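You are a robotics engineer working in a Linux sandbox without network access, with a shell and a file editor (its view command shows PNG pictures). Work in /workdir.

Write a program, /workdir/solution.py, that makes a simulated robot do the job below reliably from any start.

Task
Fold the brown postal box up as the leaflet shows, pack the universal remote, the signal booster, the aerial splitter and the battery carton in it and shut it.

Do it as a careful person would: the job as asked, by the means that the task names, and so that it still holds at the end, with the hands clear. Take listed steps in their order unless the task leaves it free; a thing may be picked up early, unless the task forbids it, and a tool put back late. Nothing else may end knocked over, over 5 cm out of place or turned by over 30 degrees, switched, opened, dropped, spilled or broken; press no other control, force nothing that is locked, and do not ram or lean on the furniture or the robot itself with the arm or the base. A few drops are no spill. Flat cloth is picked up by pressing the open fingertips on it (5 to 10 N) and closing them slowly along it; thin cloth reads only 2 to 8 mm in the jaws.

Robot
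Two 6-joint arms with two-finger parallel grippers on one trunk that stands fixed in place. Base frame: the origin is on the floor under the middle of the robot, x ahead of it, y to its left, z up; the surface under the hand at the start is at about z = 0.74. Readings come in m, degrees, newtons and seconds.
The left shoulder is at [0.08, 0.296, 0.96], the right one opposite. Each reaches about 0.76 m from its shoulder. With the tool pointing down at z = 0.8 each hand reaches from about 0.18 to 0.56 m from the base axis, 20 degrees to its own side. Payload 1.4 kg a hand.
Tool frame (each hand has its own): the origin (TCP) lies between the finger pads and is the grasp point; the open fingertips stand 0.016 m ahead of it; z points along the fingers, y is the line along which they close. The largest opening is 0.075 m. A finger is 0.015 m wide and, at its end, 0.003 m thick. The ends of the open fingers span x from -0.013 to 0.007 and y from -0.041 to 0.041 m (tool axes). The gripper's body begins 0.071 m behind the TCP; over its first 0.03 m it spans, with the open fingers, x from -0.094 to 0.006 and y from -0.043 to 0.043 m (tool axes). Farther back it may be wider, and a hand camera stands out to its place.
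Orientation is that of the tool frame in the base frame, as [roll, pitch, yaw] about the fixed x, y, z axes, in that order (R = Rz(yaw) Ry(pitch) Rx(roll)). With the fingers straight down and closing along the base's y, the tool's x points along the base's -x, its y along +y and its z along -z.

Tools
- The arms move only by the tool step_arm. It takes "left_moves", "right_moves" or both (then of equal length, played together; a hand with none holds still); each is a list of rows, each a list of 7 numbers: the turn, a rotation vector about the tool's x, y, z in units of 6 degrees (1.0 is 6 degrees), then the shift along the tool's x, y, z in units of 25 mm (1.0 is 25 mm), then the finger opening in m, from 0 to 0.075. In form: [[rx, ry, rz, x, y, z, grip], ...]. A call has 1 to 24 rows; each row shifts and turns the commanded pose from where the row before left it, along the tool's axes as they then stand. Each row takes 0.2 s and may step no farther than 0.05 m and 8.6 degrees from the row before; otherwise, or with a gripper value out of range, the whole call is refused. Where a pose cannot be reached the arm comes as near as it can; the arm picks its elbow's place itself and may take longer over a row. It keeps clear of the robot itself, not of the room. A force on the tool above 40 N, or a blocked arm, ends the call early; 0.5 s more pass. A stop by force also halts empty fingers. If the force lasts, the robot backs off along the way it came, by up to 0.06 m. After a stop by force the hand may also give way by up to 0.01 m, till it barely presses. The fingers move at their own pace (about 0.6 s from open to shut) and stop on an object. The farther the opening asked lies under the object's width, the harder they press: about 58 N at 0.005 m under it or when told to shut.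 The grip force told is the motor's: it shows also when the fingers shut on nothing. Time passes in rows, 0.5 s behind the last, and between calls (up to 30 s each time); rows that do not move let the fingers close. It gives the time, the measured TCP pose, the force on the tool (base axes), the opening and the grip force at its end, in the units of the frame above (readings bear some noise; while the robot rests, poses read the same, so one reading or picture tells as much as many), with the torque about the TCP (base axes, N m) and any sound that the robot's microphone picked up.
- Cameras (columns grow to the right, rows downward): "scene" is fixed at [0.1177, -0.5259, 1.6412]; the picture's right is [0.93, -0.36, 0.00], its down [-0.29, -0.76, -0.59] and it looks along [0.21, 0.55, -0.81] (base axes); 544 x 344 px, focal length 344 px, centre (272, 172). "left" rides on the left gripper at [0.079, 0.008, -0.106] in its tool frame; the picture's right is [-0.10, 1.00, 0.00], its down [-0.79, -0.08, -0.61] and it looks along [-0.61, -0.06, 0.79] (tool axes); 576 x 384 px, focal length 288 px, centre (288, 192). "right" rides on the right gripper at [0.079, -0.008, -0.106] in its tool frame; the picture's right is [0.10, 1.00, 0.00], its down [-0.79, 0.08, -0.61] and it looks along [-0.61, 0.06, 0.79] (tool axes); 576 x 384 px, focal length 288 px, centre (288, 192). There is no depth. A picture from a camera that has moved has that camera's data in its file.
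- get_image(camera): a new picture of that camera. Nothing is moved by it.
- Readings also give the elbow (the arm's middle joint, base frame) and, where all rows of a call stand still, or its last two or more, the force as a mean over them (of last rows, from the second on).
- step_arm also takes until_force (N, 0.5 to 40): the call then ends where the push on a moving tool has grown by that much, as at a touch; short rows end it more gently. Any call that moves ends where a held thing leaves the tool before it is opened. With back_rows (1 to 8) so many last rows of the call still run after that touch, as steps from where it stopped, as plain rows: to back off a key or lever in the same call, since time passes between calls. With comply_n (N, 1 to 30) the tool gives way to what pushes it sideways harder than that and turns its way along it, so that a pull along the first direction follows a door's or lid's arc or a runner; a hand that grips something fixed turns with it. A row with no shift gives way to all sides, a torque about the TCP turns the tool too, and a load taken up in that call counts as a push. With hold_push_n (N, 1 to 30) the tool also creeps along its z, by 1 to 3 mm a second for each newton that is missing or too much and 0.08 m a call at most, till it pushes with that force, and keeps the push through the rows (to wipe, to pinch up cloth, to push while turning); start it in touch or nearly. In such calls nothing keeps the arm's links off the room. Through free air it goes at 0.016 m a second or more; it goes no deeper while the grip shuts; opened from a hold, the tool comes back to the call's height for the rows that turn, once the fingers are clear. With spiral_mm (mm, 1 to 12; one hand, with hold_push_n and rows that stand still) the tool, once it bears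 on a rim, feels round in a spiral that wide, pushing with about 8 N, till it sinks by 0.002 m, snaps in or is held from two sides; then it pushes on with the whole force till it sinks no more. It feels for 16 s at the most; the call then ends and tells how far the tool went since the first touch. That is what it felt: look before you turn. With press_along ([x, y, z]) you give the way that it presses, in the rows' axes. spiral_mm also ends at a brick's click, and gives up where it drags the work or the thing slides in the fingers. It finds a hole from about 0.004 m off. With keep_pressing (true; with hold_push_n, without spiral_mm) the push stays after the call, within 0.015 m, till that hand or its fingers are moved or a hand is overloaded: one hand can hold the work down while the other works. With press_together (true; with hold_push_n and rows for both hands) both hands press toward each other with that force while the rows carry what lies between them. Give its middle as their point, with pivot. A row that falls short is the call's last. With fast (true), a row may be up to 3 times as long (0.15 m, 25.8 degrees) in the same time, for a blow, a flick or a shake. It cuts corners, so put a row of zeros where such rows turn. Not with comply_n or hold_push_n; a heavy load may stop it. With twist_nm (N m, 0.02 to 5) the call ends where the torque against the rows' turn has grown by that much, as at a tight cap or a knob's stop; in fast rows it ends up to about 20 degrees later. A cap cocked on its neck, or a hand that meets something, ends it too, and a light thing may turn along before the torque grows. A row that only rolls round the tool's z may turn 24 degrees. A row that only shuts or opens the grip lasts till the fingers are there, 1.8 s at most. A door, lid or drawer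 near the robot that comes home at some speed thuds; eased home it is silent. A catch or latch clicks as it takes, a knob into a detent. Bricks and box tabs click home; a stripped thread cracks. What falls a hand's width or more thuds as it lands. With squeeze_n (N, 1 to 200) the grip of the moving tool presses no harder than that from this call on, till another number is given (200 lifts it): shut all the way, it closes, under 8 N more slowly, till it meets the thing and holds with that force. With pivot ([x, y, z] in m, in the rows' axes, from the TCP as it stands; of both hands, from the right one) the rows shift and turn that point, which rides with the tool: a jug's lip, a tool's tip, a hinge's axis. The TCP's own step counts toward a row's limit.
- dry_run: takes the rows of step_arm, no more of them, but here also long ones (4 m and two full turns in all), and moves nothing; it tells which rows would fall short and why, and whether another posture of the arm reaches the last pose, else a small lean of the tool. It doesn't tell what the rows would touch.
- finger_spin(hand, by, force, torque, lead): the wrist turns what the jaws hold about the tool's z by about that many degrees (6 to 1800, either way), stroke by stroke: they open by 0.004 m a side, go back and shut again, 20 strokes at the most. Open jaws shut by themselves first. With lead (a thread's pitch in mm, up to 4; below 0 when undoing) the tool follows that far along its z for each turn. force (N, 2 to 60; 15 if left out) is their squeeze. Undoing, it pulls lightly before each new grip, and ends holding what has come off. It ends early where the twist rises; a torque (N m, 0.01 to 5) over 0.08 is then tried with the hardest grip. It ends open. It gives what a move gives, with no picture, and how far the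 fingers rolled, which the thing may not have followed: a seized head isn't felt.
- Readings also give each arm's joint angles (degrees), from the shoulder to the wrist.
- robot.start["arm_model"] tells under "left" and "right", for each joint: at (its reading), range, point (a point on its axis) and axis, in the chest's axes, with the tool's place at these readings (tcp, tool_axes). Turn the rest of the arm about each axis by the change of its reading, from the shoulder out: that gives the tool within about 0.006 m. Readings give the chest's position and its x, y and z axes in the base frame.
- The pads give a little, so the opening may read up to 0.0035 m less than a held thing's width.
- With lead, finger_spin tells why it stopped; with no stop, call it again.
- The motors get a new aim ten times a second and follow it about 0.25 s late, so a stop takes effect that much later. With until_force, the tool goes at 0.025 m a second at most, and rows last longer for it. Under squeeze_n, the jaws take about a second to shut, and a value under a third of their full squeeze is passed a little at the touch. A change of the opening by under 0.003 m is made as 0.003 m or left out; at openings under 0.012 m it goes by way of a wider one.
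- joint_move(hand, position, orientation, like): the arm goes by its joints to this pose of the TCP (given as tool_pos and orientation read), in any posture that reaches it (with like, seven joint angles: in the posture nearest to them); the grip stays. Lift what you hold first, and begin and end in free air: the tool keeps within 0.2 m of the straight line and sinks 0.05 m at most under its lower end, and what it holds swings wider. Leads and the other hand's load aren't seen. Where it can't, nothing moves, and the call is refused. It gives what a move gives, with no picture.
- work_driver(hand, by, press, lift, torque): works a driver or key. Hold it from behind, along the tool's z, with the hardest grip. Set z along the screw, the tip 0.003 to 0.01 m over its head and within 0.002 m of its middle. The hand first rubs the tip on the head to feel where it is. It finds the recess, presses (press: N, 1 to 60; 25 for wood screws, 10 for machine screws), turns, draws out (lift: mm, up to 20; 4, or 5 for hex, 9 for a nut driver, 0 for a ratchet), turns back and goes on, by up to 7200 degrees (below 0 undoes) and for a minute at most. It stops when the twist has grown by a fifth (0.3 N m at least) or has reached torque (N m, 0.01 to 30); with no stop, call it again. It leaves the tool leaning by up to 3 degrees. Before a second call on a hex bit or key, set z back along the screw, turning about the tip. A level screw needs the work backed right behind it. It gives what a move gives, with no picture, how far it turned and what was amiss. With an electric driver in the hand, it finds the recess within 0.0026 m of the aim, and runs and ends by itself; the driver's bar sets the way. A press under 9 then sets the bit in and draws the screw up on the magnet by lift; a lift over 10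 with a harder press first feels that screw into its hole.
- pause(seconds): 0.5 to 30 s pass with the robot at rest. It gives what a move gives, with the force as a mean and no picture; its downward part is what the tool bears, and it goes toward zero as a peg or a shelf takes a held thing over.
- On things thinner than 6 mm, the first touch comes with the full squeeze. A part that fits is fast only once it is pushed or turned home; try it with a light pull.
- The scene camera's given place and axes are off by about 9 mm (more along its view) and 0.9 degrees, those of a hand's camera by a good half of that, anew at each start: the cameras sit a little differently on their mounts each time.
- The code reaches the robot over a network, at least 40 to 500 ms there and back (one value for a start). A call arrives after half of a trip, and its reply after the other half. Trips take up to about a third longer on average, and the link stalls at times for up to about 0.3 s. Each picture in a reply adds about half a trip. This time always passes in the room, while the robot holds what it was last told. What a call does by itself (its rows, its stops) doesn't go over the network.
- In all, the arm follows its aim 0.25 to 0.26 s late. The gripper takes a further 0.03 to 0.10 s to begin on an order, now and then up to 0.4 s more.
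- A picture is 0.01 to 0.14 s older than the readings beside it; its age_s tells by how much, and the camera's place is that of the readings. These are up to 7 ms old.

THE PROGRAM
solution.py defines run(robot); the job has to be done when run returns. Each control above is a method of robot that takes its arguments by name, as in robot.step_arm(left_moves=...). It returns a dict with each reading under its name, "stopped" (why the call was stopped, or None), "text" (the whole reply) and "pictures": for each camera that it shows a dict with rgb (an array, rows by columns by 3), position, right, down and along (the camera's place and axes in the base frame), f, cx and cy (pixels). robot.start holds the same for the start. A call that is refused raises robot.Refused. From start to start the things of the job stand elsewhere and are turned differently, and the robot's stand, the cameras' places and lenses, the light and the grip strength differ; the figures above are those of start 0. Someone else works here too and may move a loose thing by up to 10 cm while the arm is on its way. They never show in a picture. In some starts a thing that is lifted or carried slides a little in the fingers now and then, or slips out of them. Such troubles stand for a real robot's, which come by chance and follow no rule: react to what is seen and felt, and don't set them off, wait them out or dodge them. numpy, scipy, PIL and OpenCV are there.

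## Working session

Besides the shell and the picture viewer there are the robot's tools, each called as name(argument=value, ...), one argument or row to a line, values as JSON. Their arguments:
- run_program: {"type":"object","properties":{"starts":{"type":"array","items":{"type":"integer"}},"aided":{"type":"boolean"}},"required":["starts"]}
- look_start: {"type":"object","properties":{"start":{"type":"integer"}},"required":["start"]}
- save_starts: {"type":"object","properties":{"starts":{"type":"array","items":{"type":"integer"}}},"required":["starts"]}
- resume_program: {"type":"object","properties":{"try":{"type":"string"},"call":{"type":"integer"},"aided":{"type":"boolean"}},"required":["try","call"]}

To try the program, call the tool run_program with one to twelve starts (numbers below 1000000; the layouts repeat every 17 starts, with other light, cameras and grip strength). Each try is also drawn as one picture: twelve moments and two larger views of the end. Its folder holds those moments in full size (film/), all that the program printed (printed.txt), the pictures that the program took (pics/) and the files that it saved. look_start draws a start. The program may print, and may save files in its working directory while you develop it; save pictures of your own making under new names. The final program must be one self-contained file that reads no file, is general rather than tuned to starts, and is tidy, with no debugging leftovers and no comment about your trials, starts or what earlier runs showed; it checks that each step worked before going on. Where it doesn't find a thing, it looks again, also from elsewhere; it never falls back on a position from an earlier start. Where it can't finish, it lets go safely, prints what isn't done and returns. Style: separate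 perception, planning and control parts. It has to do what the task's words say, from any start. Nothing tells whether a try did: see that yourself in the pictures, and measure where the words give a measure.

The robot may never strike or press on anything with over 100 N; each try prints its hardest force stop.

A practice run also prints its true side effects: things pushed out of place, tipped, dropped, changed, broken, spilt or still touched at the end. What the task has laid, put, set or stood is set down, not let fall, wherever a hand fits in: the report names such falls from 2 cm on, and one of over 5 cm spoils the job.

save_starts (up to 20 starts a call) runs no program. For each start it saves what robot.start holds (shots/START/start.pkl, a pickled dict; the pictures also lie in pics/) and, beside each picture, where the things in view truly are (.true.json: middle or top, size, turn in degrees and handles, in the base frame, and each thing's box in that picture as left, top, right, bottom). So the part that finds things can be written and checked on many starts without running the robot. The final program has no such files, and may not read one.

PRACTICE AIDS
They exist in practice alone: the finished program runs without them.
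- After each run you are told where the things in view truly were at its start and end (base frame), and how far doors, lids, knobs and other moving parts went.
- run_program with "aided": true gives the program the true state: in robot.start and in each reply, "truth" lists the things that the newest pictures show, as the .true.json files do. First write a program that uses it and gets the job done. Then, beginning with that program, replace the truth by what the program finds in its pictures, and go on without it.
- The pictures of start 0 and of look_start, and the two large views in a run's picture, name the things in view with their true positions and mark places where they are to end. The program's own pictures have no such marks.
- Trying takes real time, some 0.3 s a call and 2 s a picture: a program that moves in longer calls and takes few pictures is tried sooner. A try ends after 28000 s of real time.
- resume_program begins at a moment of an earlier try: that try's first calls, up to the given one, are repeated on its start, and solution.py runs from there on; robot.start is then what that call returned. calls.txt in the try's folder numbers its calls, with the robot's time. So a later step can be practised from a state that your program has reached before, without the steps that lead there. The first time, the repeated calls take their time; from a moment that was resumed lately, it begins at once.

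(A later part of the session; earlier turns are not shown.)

```bash
cd /workdir && W=130 tmp/lg 048_start4 44 112 'SIGHT|TROUBLE|pick_up|==' | head -30; echo; W=170 tmp/lg 048_start4 200 210; echo;  W=170 tmp/lg 048_start5 246 256; echo; W=130 tmp/lg 048_start2 350 420 'SIGHT|TROUBLE|fetch|=='
```

```text
== [46] t63 0 looking the table over: box(477,50,-99) 
 [49] SIGHT l universal remote none
 [65] SIGHT l universal remote q33.7 ov0.76 sh1.00 moved [-9.3 -15.9] err [-9.6 -17.9]
 [66] t96 pick_up/reach 8 l p[406.4 295.3 109.5] F[2 0 1] o75.0 
 [67] t97 set_aside/pick_up 5 l p[408.1 296.3 66.2] F[0 0 2] o75.0 
 [68] SIGHT l universal remote q94.0 ov0.95 sh1.00 moved [8.9 23.5] err [-0.6 5.6]
 [71] SIGHT l universal remote q12.6 ov0.60 sh1.00 moved [5 -4.1] err [-4.5 -22]
 [72] t104 pick_up/reach 9 l p[412.2 290 110.5] F[-1 1 0] o75.0 
 [73] t106 set_aside/pick_up 5 l p[413.5 291.7 65] F[-0 0 2] o75.0 
 [74] SIGHT l universal remote q91.4 ov0.95 sh1.00 moved [3.5 27] err [-1 5]
 [77] SIGHT l universal remote none
 [93] SIGHT l universal remote q25.3 ov0.71 sh1.00 moved [-8.1 -15.4] err [-8.7 -16.4]
 [94] t129 pick_up/reach 8 l p[407.8 297.1 110.2] F[1 0 1] o75.0 
 [95] t131 set_aside/pick_up 5 l p[410.5 296.8 65.3] F[-1 1 2] o75.0 
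 [96] SIGHT l universal remote q94.6 ov0.95 sh1.00 moved [8 21.4] err [-0.7 5.1]
 [99] SIGHT l universal remote q27.2 ov0.73 sh1.00 moved [-0.1 -0.7] err [-8.7 -17.1]
 [100] t137 pick_up/reach 8 l p[407.6 295.6 110.3] F[0 1 1] o75.0 
 [101] t139 set_aside/pick_up 5 l p[408.9 296 65.9] F[0 0 1] o75.0 
 [102] SIGHT l universal remote q95.4 ov0.96 sh1.00 moved [8.4 22.2] err [-0.4 5.2]
 [105] SIGHT l universal remote q14.8 ov0.63 sh1.00 moved [4.3 -0.5] err [-4.4 -17.6]
 [106] t146 pick_up/reach 9 l p[412.6 295.8 109.9] F[-3 -0 1] o75.0 
 [107] t147 set_aside/pick_up 5 l p[413.5 296.5 63.7] F[-1 -0 2] o75.0 
 [108] SIGHT l universal remote q96.6 ov0.95 sh1.00 moved [4.1 22.1] err [-0.3 4.6]
TROUBLE raising the far side: cannot take hold of the universal remote [('settle', 14)]

 [200] t277 bring_box/slide_box 7 l p[335.8 109.8 156] F[-0 0 -3] o0.0 r p[343.9 -116.5 155] F[2 1 -2] o0.0 
 [201] LOOK r sup 169 ag 1 shift [-0.6 0.2 0.1] dbox [-7.4 2.6] be [0.8 -1.6] 0.5 | true | off {}
 [202] t279 far_side/raise_side 2 r p[337.6 -87.8 122] F[-1 -0 1] o0.0 
 [203] t282 start/lift_edge 13 l p[482.4 86 88.9] F[-6 4 -0] o75.0 
 [204] t283 start/lift_edge 4 l p[480.9 88 31.3] F[-3 1 1] o75.0 
 [205] LOOK l sup 87 ag 2 shift [0.3 1.1 0.4] dbox [1.4 2.5] be [2.2 0.9] 0.2 | true | off {}
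 [206] t285 start/lift_edge 3 l p[479 84.8 24.6] F[-6 4 1] o75.0 
 [207] LOOK l sup 85 ag 2 shift [-0 0.8 0.2] dbox [0.5 0.7] be [2.7 1.6] 0.1 | true | off {}
 [208] t288 start/lift_edge 11 l p[480.1 86.7 12.7] F[-10 0 30] o74.1 
 [209] t291 start/lift_edge 12 l p[462.4 86.8 22.3] F[1 -0 27] o64.8 
 [210] t292 start/lift_edge 8 l p[474.4 84.3 32.3] F[2 -3 9] o74.7 stopped in row 1 (left hand): the force on the tool passed its limit at 40 N (the readings are from aft
TROUBLE raising the far side: stopped in row 1 (left hand): the force on the tool passed its limit at 40 N (the readings are from after the stop); the commanded pose is n

 [246] t422 fold_lid_panel/measure 7 r p[350.3 -205.2 116.8] F[-3 -3 -0] o74.7 
 [247] LOOK r sup 162 ag 23 shift [1.1 0.7 1.3] dbox [0.3 0.8] be [-1.1 0] -0.0 | true bear+=89 wing+=94 bear-=88 side+=90 side-=90 inner=87 | off {}
 [248] t425 fold_lid_panel/__exit__ 6 l p[384.5 -99.7 25.8] F[2 -2 -2] o0.0 
 [249] t426 fold_lid_panel/__exit__ 3 l p[387.8 -102.4 103.4] F[0 -1 -2] o0.0 
== [249] t426 6 folding the lid's near wing: box(403,29,-91) side+=90 fear+=90 bear+=89 front=89 rim=92 inner=87 wing+=94 side-=90 bear-=88 fear-=90
 [250] t428 fold_wing/fold_lid_panel 3 l p[388 -13.1 144.3] F[4 -2 -0] o0.0 
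 [251] t429 start/lift_edge 5 r p[507.8 -186.2 94.6] F[-5 -2 -1] o74.7 
 [252] t431 start/lift_edge 4 r p[504.2 -186.2 39] F[-0 -0 2] o74.7 
 [253] LOOK r sup 113 ag 0 shift [1 0.8 2.5] dbox [1.2 1.3] be [0.1 1.3] -0.1 | true bear+=89 bear-=88 side+=90 rim=92 side-=90 inner=87 | off {}
 [254] t432 start/lift_edge 3 r p[501.9 -189.9 28.1] F[-6 -1 1] o74.7 
 [255] LOOK r sup 87 ag 3 shift [0.5 0.7 2.3] dbox [0.3 0.8] be [0.4 2.1] -0.0 | true bear+=89 bear-=88 side+=90 rim=92 side-=90 inner=87 | off {}
 [256] t435 start/lift_edge 11 r p[503.7 -188.9 20] F[-1 1 6] o74.7 stopped in row 10 (right hand): the force on the tool passed its limit at 40 N (the readings are from 
TROUBLE folding the lid's far wing: stopped in row 10 (right hand): the force on the tool passed its limit at 40 N (the readings are from after the stop); the commanded p

 [362] SIGHT r signal booster q34.2 ov0.82 sh1.00 moved [5.6 1.2] err [0.7 7.1]
== [362] t590 11 packing the signal booster: box(411,10,-90) flap=63 wing+=93 fear+=90 bear+=85 wing-=98 inner=88 side+=89 rim=91 
 [365] SIGHT r aerial splitter q3.0 ov0.67 sh1.00 moved [-5.8 1.5] err [-4.3 -0.9]
 [366] t600 fetch/reach 23 r p[762 -311.2 96.6] F[-8 0 0] o0.0 
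 [367] t603 pack/fetch 13 r p[757.9 -311.5 40.3] F[-2 1 7] o0.0 
 [368] t607 pack/fetch 15 r p[607.6 -307.4 24.2] F[6 -0 1] o0.0 
 [369] t609 pack/fetch 6 r p[630.4 -306 144.2] F[0 -0 -2] o0.0 
 [372] SIGHT r aerial splitter q3.9 ov0.70 sh1.00 moved [99.7 -6.4] err [-2.5 -3.9]
 [373] t618 fetch/reach 23 r p[757.7 -314.1 102.5] F[-7 0 -0] o0.0 
 [374] t622 pack/fetch 13 r p[748.3 -313.6 40.6] F[-1 0 7] o0.0 
 [375] t625 pack/fetch 15 r p[596.8 -310.8 24.1] F[4 -0 0] o0.0 
 [376] t627 pack/fetch 6 r p[623.4 -307.1 147.2] F[0 -1 -3] o0.0 
 [379] SIGHT r aerial splitter q5.0 ov0.73 sh1.00 moved [94.7 -4.5] err [-2.7 -3.6]
 [380] t637 fetch/reach 24 r p[768 -312.1 98.7] F[-7 1 1] o0.0 
 [381] t638 fetch/reach 1 r p[782.9 -316.2 91.9] F[-6 0 1] o0.0 
 [382] t640 pack/fetch 9 r p[777.6 -317.9 38.4] F[-5 -0 3] o0.0 
 [383] t644 pack/fetch 15 r p[637.3 -312.3 27.2] F[4 0 -3] o0.0 
 [384] t646 pack/fetch 5 r p[646.4 -310.2 137.2] F[0 -1 -2] o0.0 
 [387] SIGHT r aerial splitter q7.2 ov0.79 sh1.00 moved [96.5 -3.5] err [-1.2 -4.2]
 [388] t656 fetch/reach 24 r p[771 -316.6 90.8] F[-7 1 0] o0.0 
 [389] t658 pack/fetch 9 r p[765.3 -317 35.6] F[4 0 0] o0.0 
 [390] t662 pack/fetch 15 r p[625.8 -312.6 27.7] F[3 -0 -3] o0.0 
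 [391] t663 pack/fetch 5 r p[637 -310.4 135] F[-0 -1 -2] o0.0 
 [394] SIGHT r aerial splitter q8.1 ov0.81 sh1.00 moved [96.1 -2.6] err [-1.9 -3.8]
 [395] t674 fetch/reach 24 r p[759.9 -314.7 92.2] F[-7 -0 1] o0.0 
 [396] t676 pack/fetch 9 r p[753.6 -315.3 37.5] F[-9 -1 2] o0.0 
 [397] t680 pack/fetch 15 r p[613.1 -309.5 27.8] F[5 -1 -3] o0.0 
 [398] t681 pack/fetch 5 r p[625.1 -308 134.5] F[-0 -1 -2] o0.0 
TROUBLE packing the aerial splitter: cannot take hold of the aerial splitter []
 [420] SIGHT r aerial splitter q8.7 ov0.82 sh1.00 moved [109.7 -1.8] err [-1.2 -2.7]
```

```bash
cd /workdir; ls; wc -l src/*.py dev/*.py
```

```text
backup
dev
pics
runs
shots
solution.py
src
start0
tmp
   195 src/control.py
   441 src/folding.py
    96 src/geometry.py
   159 src/handling.py
    89 src/job.py
   146 src/models.py
   428 src/perception.py
   231 src/planning.py
   134 src/surveying.py
    79 dev/bench.py
    59 dev/boxmodel.py
    73 dev/ctl.py
    19 dev/dbg.py
   105 dev/exp.py
    69 dev/kin.py
   245 dev/ops.py
   127 dev/rig.py
   121 dev/see.py
    12 dev/survey.py
   109 dev/wrap.py
  2937 total
```

```bash
cd /workdir; cat src/geometry.py src/models.py src/control.py
```

```text
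import re
from functools import cached_property, partial
from itertools import product

import cv2
import numpy as np
from scipy import ndimage
from scipy.spatial.transform import Rotation

# ======================================================================================================================
# Geometry
# ======================================================================================================================

MM = 0.001
EX, EY, EZ = np.eye(3)


def vec(x=0.0, y=0.0, z=0.0):
    return np.array([x, y, z], float)


def unit(v):
    return np.asarray(v, float) / np.linalg.norm(v)


def cos_sin(degrees):
    return np.cos(np.radians(degrees)), np.sin(np.radians(degrees))


def wrap(degrees, period=360):
    return (degrees + period / 2) % period - period / 2


def heading(v):
    return np.degrees(np.arctan2(v[1], v[0]))


def exp_rot(degrees):
    return cv2.Rodrigues(np.radians(np.asarray(degrees, float)))[0]


def log_rot(R):
    return Rotation.from_matrix(R).as_rotvec(degrees=True)


def rot(axis, degrees):
    return exp_rot(np.asarray(axis, float) * degrees)


def pose(p, R):
    T = np.eye(4)
    T[:3, :3], T[:3, 3] = R, p
    return T


def inv(T):
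    return pose(-T[:3, :3].T @ T[:3, 3], T[:3, :3].T)


def apply(T, points):
    return np.asarray(points, float) @ T[:3, :3].T + T[:3, 3]


def shifted(T, by):
    return pose(T[:3, 3] + by, T[:3, :3])


def blend(A, B, t):
    return pose(A[:3, 3] + t * (B[:3, 3] - A[:3, 3]), A[:3, :3] @ exp_rot(t * log_rot(A[:3, :3].T @ B[:3, :3])))


def gap(A, B):
    """The distance and the angle between two poses."""
    cosine = (np.trace(A[:3, :3].T @ B[:3, :3]) - 1) / 2
    return np.linalg.norm(A[:3, 3] - B[:3, 3]), np.degrees(np.arccos(np.clip(cosine, -1, 1)))


def within(outline, points):
    """Which of the points lie in the polygon."""
    a, b = outline, np.roll(outline, -1, 0)
    x, y = points[..., 0, None], points[..., 1, None]
    crosses = (a[:, 1] > y) != (b[:, 1] > y)
    at = a[:, 0] + (y - a[:, 1]) * (b[:, 0] - a[:, 0]) / np.where(a[:, 1] == b[:, 1], 1, b[:, 1] - a[:, 1])
    return (crosses & (x < at)).sum(-1) % 2 == 1


def least_squares(residuals, x, count, scale, rounds=3):
    """Gauss-Newton; outliers among the first `count` residuals lose their weight. Returns x and its covariance."""
    for _ in range(rounds):
        r = residuals(x)
        J = np.stack([(residuals(x + 1e-3 * e) - r) / 1e-3 for e in np.eye(len(x))], 1)
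        weight = np.ones(len(r))
        weight[:count] = 1 / (1 + (r[:count] / scale) ** 2)
        H = J.T @ (J * weight[:, None])
        x = x - np.linalg.solve(H, J.T @ (weight * r))
    return x, np.linalg.inv(H)
from geometry import *

# ======================================================================================================================
# Models of the arms, the box and the things to pack
# ======================================================================================================================

TABLE = 0.74
SIDE = {'left': 1.0, 'right': -1.0}
UPPER_ARM, FOREARM, FOREARM_BEND, WRIST, HAND, HAND_OFFSET = 0.264, 0.2523, 13.76, 0.074, 0.167, 0.044
JOINT_LIMITS = np.array([[-148, 173], [-88, 118], [FOREARM_BEND + 15, 175], [-88, 88], [2, 178], [-118, 118]])
JOINT_STIFFNESS = np.array([300, 300, 300, 15, 15, 6.0])    # N m per radian
JOINT_GIVE = np.array([0, 1.2, 2.0, 5.0, 7.0, 8.0])         # degrees per m of the hand's lever
HAND_MASS_CENTRE = vec(-0.025, 0, -0.11)
OPEN = 0.075
TIP = vec(z=0.016)                                          # the end of the shut fingers in the tool frame


def shoulder(hand):
    return vec(0.06, 0.3 * SIDE[hand], 0.96)


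def forward(hand, q):
    """The tool's pose for six joint angles."""
    s = SIDE[hand]
    base = rot(EZ, -s * q[0])
    wrist = base @ rot(EY, q[1] + q[2] + q[3])
    R = wrist @ rot(EX, -s * (q[4] - 90)) @ rot(EZ, -s * q[5])
    arm = 0.02 * EX + UPPER_ARM * rot(EY, q[1])[:, 2] + FOREARM * rot(EY, q[1] + q[2] - FOREARM_BEND)[:, 2]
    return pose(shoulder(hand) + base @ arm + WRIST * wrist[:, 2] + HAND * R[:, 2] + HAND_OFFSET * R[:, 0], R)


def inverse(hand, T):
    """The elbow-up joint angles for a tool pose, or None where it is too far."""
    s, R = SIDE[hand], T[:3, :3]
    knuckle = T[:3, 3] - HAND * R[:, 2] - HAND_OFFSET * R[:, 0] - shoulder(hand)
    local = rot(EZ, -heading(knuckle)) @ R
    sideways = -np.degrees(np.arcsin(np.clip(local[1, 2], -1, 1)))
    pitch = np.degrees(np.arctan2(local[0, 2], local[2, 2])) % 360
    roll = heading(((rot(EY, pitch) @ rot(EX, sideways)).T @ local)[:, 0])
    up, out = knuckle[2] - WRIST * cos_sin(pitch)[0], np.hypot(*knuckle[:2]) - 0.02 - WRIST * cos_sin(pitch)[1]
    cosine = (out ** 2 + up ** 2 - UPPER_ARM ** 2 - FOREARM ** 2) / (2 * UPPER_ARM * FOREARM)
    if abs(cosine) > 1:
        return None
    bend = np.degrees(np.arccos(cosine))
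    lean = heading((up, out)) - heading((UPPER_ARM + FOREARM * cosine, FOREARM * cos_sin(bend)[1]))
    elbow = bend + FOREARM_BEND
    return np.array([-s * heading(knuckle), lean, elbow, pitch - lean - elbow, 90 - s * sideways, -s * roll])


def joint_margin(hand, T):
    """How many degrees the joints stay from their limits at this pose."""
    q = inverse(hand, T)
    return -99.0 if q is None else min((q - JOINT_LIMITS[:, 0]).min(), (JOINT_LIMITS[:, 1] - q).min())


def jacobian(hand, q):
    T = forward(hand, q)
    moved = [forward(hand, q + 1e-3 * e) for e in np.eye(6)]
    return np.array([np.r_[U[:3, 3] - T[:3, 3], np.radians(log_rot(U[:3, :3] @ T[:3, :3].T))]
                     for U in moved]).T / np.radians(1e-3)


def sag(hand, q):
    """By how many degrees the hand's weight bends each joint beyond its reading."""
    return JOINT_GIVE * (jacobian(hand, q).T @ np.r_[-EZ, np.cross(forward(hand, q)[:3, :3] @ HAND_MASS_CENTRE, -EZ)])


# The box frame has its origin under the middle of the floor, y toward the lid and x toward the robot, so it is
# left-handed where the lid lies to the robot's left. Places in it are given in mm. Panels marked + are the near ones.
CARD = 3.0


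def blank_panels():
    """name: (parent, a point of its crease, the crease's axis, outline) on the flat blank, in m."""
    def both(half):
        return half + [(-x, y) for x, y in reversed(half)]

    panels = {
        'floor': (None, (0, 0), EX, both([(103, -81.7), (103, 81.6)])),
        'front': ('floor', (0, -81.7), -EX, both([(103, -130.7), (103, -81.7)])),
        'rim': ('front', (0, -130.7), -EX, both([(99, -137.5), (99, -130.7)])),
        'inner': ('rim', (0, -137.5), -EX,
                  both([(39, -185.3), (41, -188.3), (71, -188.3), (73, -185.3), (96.1, -185.3), (98.9, -137.5)])),
        'back': ('floor', (0, 81.6), EX, both([(103, 81.6), (103, 130.6)])),
        'lid': ('back', (0, 130.6), EX, both([(96.8, 130.6), (96.8, 283.5)])),
        'flap': ('lid', (0, 283.5), EX, both([(92.7, 283.5), (80.8, 325)])),
    }
    for s, tag in ((1, '+'), (-1, '-')):
        for name, parent, (x, y), axis, outline in (
                ('side', 'floor', (101.5, 0), -s * EY, [(101.5, -78.3), (150.8, -78.3), (150.8, 78.3), (101.5, 78.3)]),
                ('front ear', 'side' + tag, (0, -78.3), -EX,
                 [(104, -139), (138.6, -139), (148.8, -118.7), (148.8, -78.3), (104, -78.3)]),
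                ('back ear', 'side' + tag, (0, 78.3), EX,
                 [(104, 78.3), (149, 78.3), (149, 114.6), (138.9, 134.8), (104, 134.7)]),
                ('wing', 'lid', (96.8, 0), -s * EY,
                 [(96.8, 136), (112.6, 142.6), (125.5, 157.7), (138.4, 181.7), (138.4, 261.5), (96.8, 278.2)])):
            panels[name + tag] = (parent, (s * x, y), axis, [(s * u, v) for u, v in outline][::s])
    return {name: (parent, vec(*crease, CARD / 2) * MM, axis, np.array(outline) * MM)
            for name, (parent, crease, axis, outline) in panels.items()}


PANELS = blank_panels()
FLAT = dict.fromkeys(PANELS, 0.0)


def named(panel, s):
    return panel + ('+' if s > 0 else '-')


def panel_poses(folds):
    """Where each panel's flat coordinates lie in the box frame, for the given fold angles."""
    poses = {}
    for name, (parent, crease, axis, _) in PANELS.items():
        R = rot(axis, folds[name])
        poses[name] = poses[parent] @ pose(crease - R @ crease, R) if parent else np.eye(4)
    return poses


def box_frame(x, y, lid_heading):
    """The box frame for the middle of the floor and the direction in which the lid lies."""
    toward_lid = rot(EZ, lid_heading)[:, 0]
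    across = np.cross(toward_lid, EZ)
    return pose([x, y, TABLE], np.c_[across if across[0] < 0 else -across, toward_lid, EZ])


def block(x, y, low, high):
    return np.array([(i * x / 2, j * y / 2, z) for i in (-1, 1) for j in (-1, 1) for z in (low, high)]) * MM


def lying(x, y, yaw, level=TABLE):
    return pose([x, y, level], rot(EZ, yaw))


class Thing:
    """A thing to pack. The jaws close along its y; `seen` is the part that has its colour, `slot` its place in the box."""

    def __init__(self, size, seen, squeeze, slot, nudge):
        self.size, self.seen, self.squeeze, self.slot, self.nudge = vec(*size) * MM, block(*seen), squeeze, slot, nudge


THINGS = {
    'universal remote': Thing((140, 41, 19), (135, 40, 0, 18), 25, (0, -31), 0),
    'battery carton': Thing((31, 54, 16), (31, 54, 0, 16), 8, (18.5, 29), 0),
    'signal booster': Thing((92, 46, 22), (74, 46, 0, 22), 25, (-43, 29), -6),
    'aerial splitter': Thing((46, 48, 17), (20, 40, 16.5, 17), 25, (61, 29), 6),
}
from perception import *

# ======================================================================================================================
# Control
# ======================================================================================================================


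class Trouble(Exception):
    """A step has not worked out."""


class Aim:
    """A wanted tool pose in the base frame, with the opening and the force that a point of the tool is to exert."""

    def __init__(self, T, grip=None, force=(0, 0, 0), point=TIP):
        self.T, self.grip, self.force, self.point = T, grip, np.array(force, float), point


class Arm:
    """One arm's readings, its calibration, and the pose that it was last told."""

    def __init__(self, name, start):
        self.name = name
        self.update(start)
        self.commanded, self.grip = self.read, OPEN
        self.given_mount = self.mount = inv(self.read) @ Shot(name, start['pictures'][name]).camera
        self.offsets, self.gains, self.hidden = np.zeros(6), np.ones(3), None
        self.shift, self.twist = vec(), np.eye(3)

    def update(self, reading):
        own = {key[len(self.name) + 1:]: value for key, value in reading.items() if key.startswith(self.name)}
        self.read = pose(own['tool_pos'], Rotation.from_euler('xyz', own['orientation'], degrees=True).as_matrix())
        self.joints = inverse(self.name, self.read)
        if self.joints is None:
            self.joints = np.delete(own['joint angles'], 2)
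        self.opening, self.force = own['opening'], np.array(own.get('mean force', own['wrist_force']))

    def modelled(self, joints):
        return forward(self.name, joints + self.offsets + sag(self.name, joints))

    def pose(self):
        """Where the tool truly is: by the calibration, and by what the last look has added to it."""
        T = self.modelled(self.joints)
        return pose(T[:3, 3] + self.shift, self.twist @ T[:3, :3])

    def command(self, aim):
        """The pose to command so that the soft joints put the tool at the aim and exert its force there."""
        T = pose(aim.T[:3, 3] - self.shift, self.twist.T @ aim.T[:3, :3])
        q = inverse(self.name, T)
        if q is None:
            raise Trouble(f'the {self.name} arm cannot reach {T[:3, 3].round(2)}')
        torque = jacobian(self.name, q).T @ np.r_[aim.force, np.cross(T[:3, :3] @ aim.point, aim.force)]
        return forward(self.name, q - self.offsets - sag(self.name, q) + np.degrees(torque / JOINT_STIFFNESS))

    def track(self, aims, step, by_joints):
        """The rows' poses and openings that lead through the aims."""
        rows, last, grip = [], self.commanded, self.grip
        for aim in aims if isinstance(aims, list) else [aims]:
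            T, before, grip = self.command(aim), grip, grip if aim.grip is None else aim.grip
            a, b = inverse(self.name, last), inverse(self.name, T)
            if b is None:
                raise Trouble(f'the {self.name} arm cannot reach {T[:3, 3].round(2)}')
            for count in range(1, 200):
                shares = np.arange(count + 1) / count
                way = [forward(self.name, a + t * (b - a)) if by_joints and a is not None else blend(last, T, t)
                       for t in shares]
                if all(distance <= step and angle <= 8 for distance, angle in map(gap, way, way[1:])):
                    break
            rows += [(P, before + t * (grip - before) if grip else 0) for P, t in zip(way[1:], shares[1:])]
            last = T
        return rows

    def row(self, T, grip):
        """The step_arm row toward a pose."""
        distance, angle = gap(self.commanded, T)
        T = blend(self.commanded, T, 1 / max(1, distance / 0.049, angle / 8.5))
        D = inv(self.commanded) @ T
        self.commanded, self.grip = T, float(np.clip(grip, 0, OPEN))
        return [*(log_rot(D[:3, :3]) / 6).tolist(), *(D[:3, 3] / 0.025).tolist(), self.grip]


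class Rig:
    """The robot: moves both arms and takes pictures."""

    def __init__(self, robot):
        self.robot = robot
        self.arms = {name: Arm(name, robot.start) for name in SIDE}
        self.clicks, self.carrying, self.grasp = 0, None, None

    def other(self, arm):
        return self.arms['left' if arm.name == 'right' else 'right']

    def note(self, reading):
        self.clicks += reading['text'].count('click')
        for arm in self.arms.values():
            arm.update(reading)
        return reading

    def play(self, tracks, **options):
        """Plays {arm: [(pose, opening), ...]}, a row for each."""
        count = max(len(track) for track in tracks.values())
        tracks = {arm: track + track[-1:] * (count - len(track)) for arm, track in tracks.items()}
        done = 0
        while done < count:
            rows = {arm.name + '_moves': [arm.row(*row) for row in track[done:done + 24]] for arm, track in tracks.items()}
            reading = self.note(self.robot.step_arm(**rows, **options))
            stopped = reading['stopped'] or ('a pose is out of reach' if 'out of reach' in reading['text'] else None)
            if not stopped:
                done += 24
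                continue
            for arm in self.arms.values():      # a stop leaves both arms where they are, so both are led on again
                tracks.setdefault(arm, [(arm.commanded, arm.grip)] * count)
                arm.commanded = arm.read
            if 'held thing' not in stopped:
                raise Trouble(stopped)
            if self.carrying:
                raise Trouble(f'the {self.carrying} slipped out of the fingers')
            row = re.search(r'row (\d+)', stopped)
            done = min(done + max(1, int(row.group(1)) - 1 if row else 1), count - 1)

    def move(self, plans, step=0.03, rest=0, by_joints=False, **options):
        """Leads each arm through its aims, at most `step` a row, and stays for `rest` rows."""
        tracks = {arm: arm.track(aims, step, by_joints) for arm, aims in plans.items()}
        self.play({arm: rows + rows[-1:] * rest for arm, rows in tracks.items()}, **options)

    def travel(self, plans, rest=0):
        """A longer move through free air."""
        for arm in plans:
            arm.shift, arm.twist = vec(), np.eye(3)
        self.move(plans, step=0.045, rest=rest, by_joints=True)

    def rise(self, *arms, height=0.11):
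        poses = {arm: arm.pose() for arm in arms}
        self.move({arm: Aim(shifted(T, vec(z=max(0, TABLE + height - T[2, 3])))) for arm, T in poses.items()})

    def withdraw(self):
        """Loosens the jaws and draws each hand back along its fingers, wherever a step has left it."""
        self.play({arm: [(arm.commanded, arm.opening + 0.012 * (arm.opening > 0.001))] * 3 for arm in self.arms.values()})
        low = [arm for arm in self.arms.values() if arm.pose()[2, 3] < TABLE + 0.19]
        if low:
            self.move({arm: Aim(arm.pose() @ pose(vec(z=-0.05), np.eye(3))) for arm in low}, step=0.012, squeeze_n=200)

    def wait(self, seconds):
        self.note(self.robot.pause(seconds=seconds))

    def shoot(self, arm):
        shot = Shot(arm.name, self.robot.get_image(camera=arm.name)['pictures'][arm.name], arm.given_mount)
        if shot.joints is None:
            shot.joints = arm.joints
        arm.joints = shot.joints
        return self.located(shot)

    def located(self, shot):
        """The shot with its camera's pose and colours by the calibration."""
        arm = self.arms[shot.name]
        shot.camera, shot.gains = arm.modelled(shot.joints) @ arm.mount, arm.gains
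        if arm.hidden is not None:
            shot.hidden = arm.hidden if arm.opening > OPEN - 0.004 else filled_in(arm.hidden)
        return shot


class Workplace(Rig):
    """The robot with what it knows of the table, the box and the things."""

    def __init__(self, robot):
        super().__init__(robot)
        self.box = self.front_hand = self.lid_hand = self.far_place = self.near_place = None
        self.edge = self.table = self.leaflet = None
        self.folds, self.doubts = dict(FLAT), dict(FLAT)
        self.places, self.packed = {}, []

    def expect(self, angles, doubt):
        self.folds.update(angles)
        self.doubts.update(dict.fromkeys(angles, doubt))

    def aim(self, place, R, point=TIP, grip=None, force=(0, 0, 0)):
        """Puts a point of the tool at a place of the box frame (mm), with the tool's axes R in that frame."""
        handed = np.array([1, np.linalg.det(self.box).round(), 1])
        return Aim(self.box @ pose(np.asarray(place) * MM - R @ point, R * handed), grip, self.box[:3, :3] @ force,
                   point * handed)

    def look(self, arm, guesses=({},), slide=(0.003, 1.0)):
        """Brings the box's place, its folds and the arm's pose up to date by a picture from that hand."""
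        shot, reaches = self.shoot(arm), (36, 28, 20, 10, 5, 3) if slide[0] > 0.005 else (20, 10, 5, 3)
        fit = max((OutlineFit(shot, shot.camera, self.box, {**self.folds, **guess}, self.doubts, slide, (0.0015, 0.4),
                              reaches) for guess in guesses), key=lambda fit: fit.merit)
        self.fit = fit
        if fit.against > max(15, 0.6 * fit.support):
            raise Trouble('the box is not where, or not as, it was last seen')
        if fit.support >= 12:
            seen, modelled = fit.camera @ inv(arm.mount), shot.camera @ inv(arm.mount)
            arm.shift, arm.twist = seen[:3, 3] - modelled[:3, 3], seen[:3, :3] @ modelled[:3, :3].T
            self.box, self.folds, shot.camera = fit.box, fit.folds, fit.camera
            self.doubts = {name: doubt and max(doubt, 1.5) for name, doubt in fit.doubts.items()}
        return shot
```

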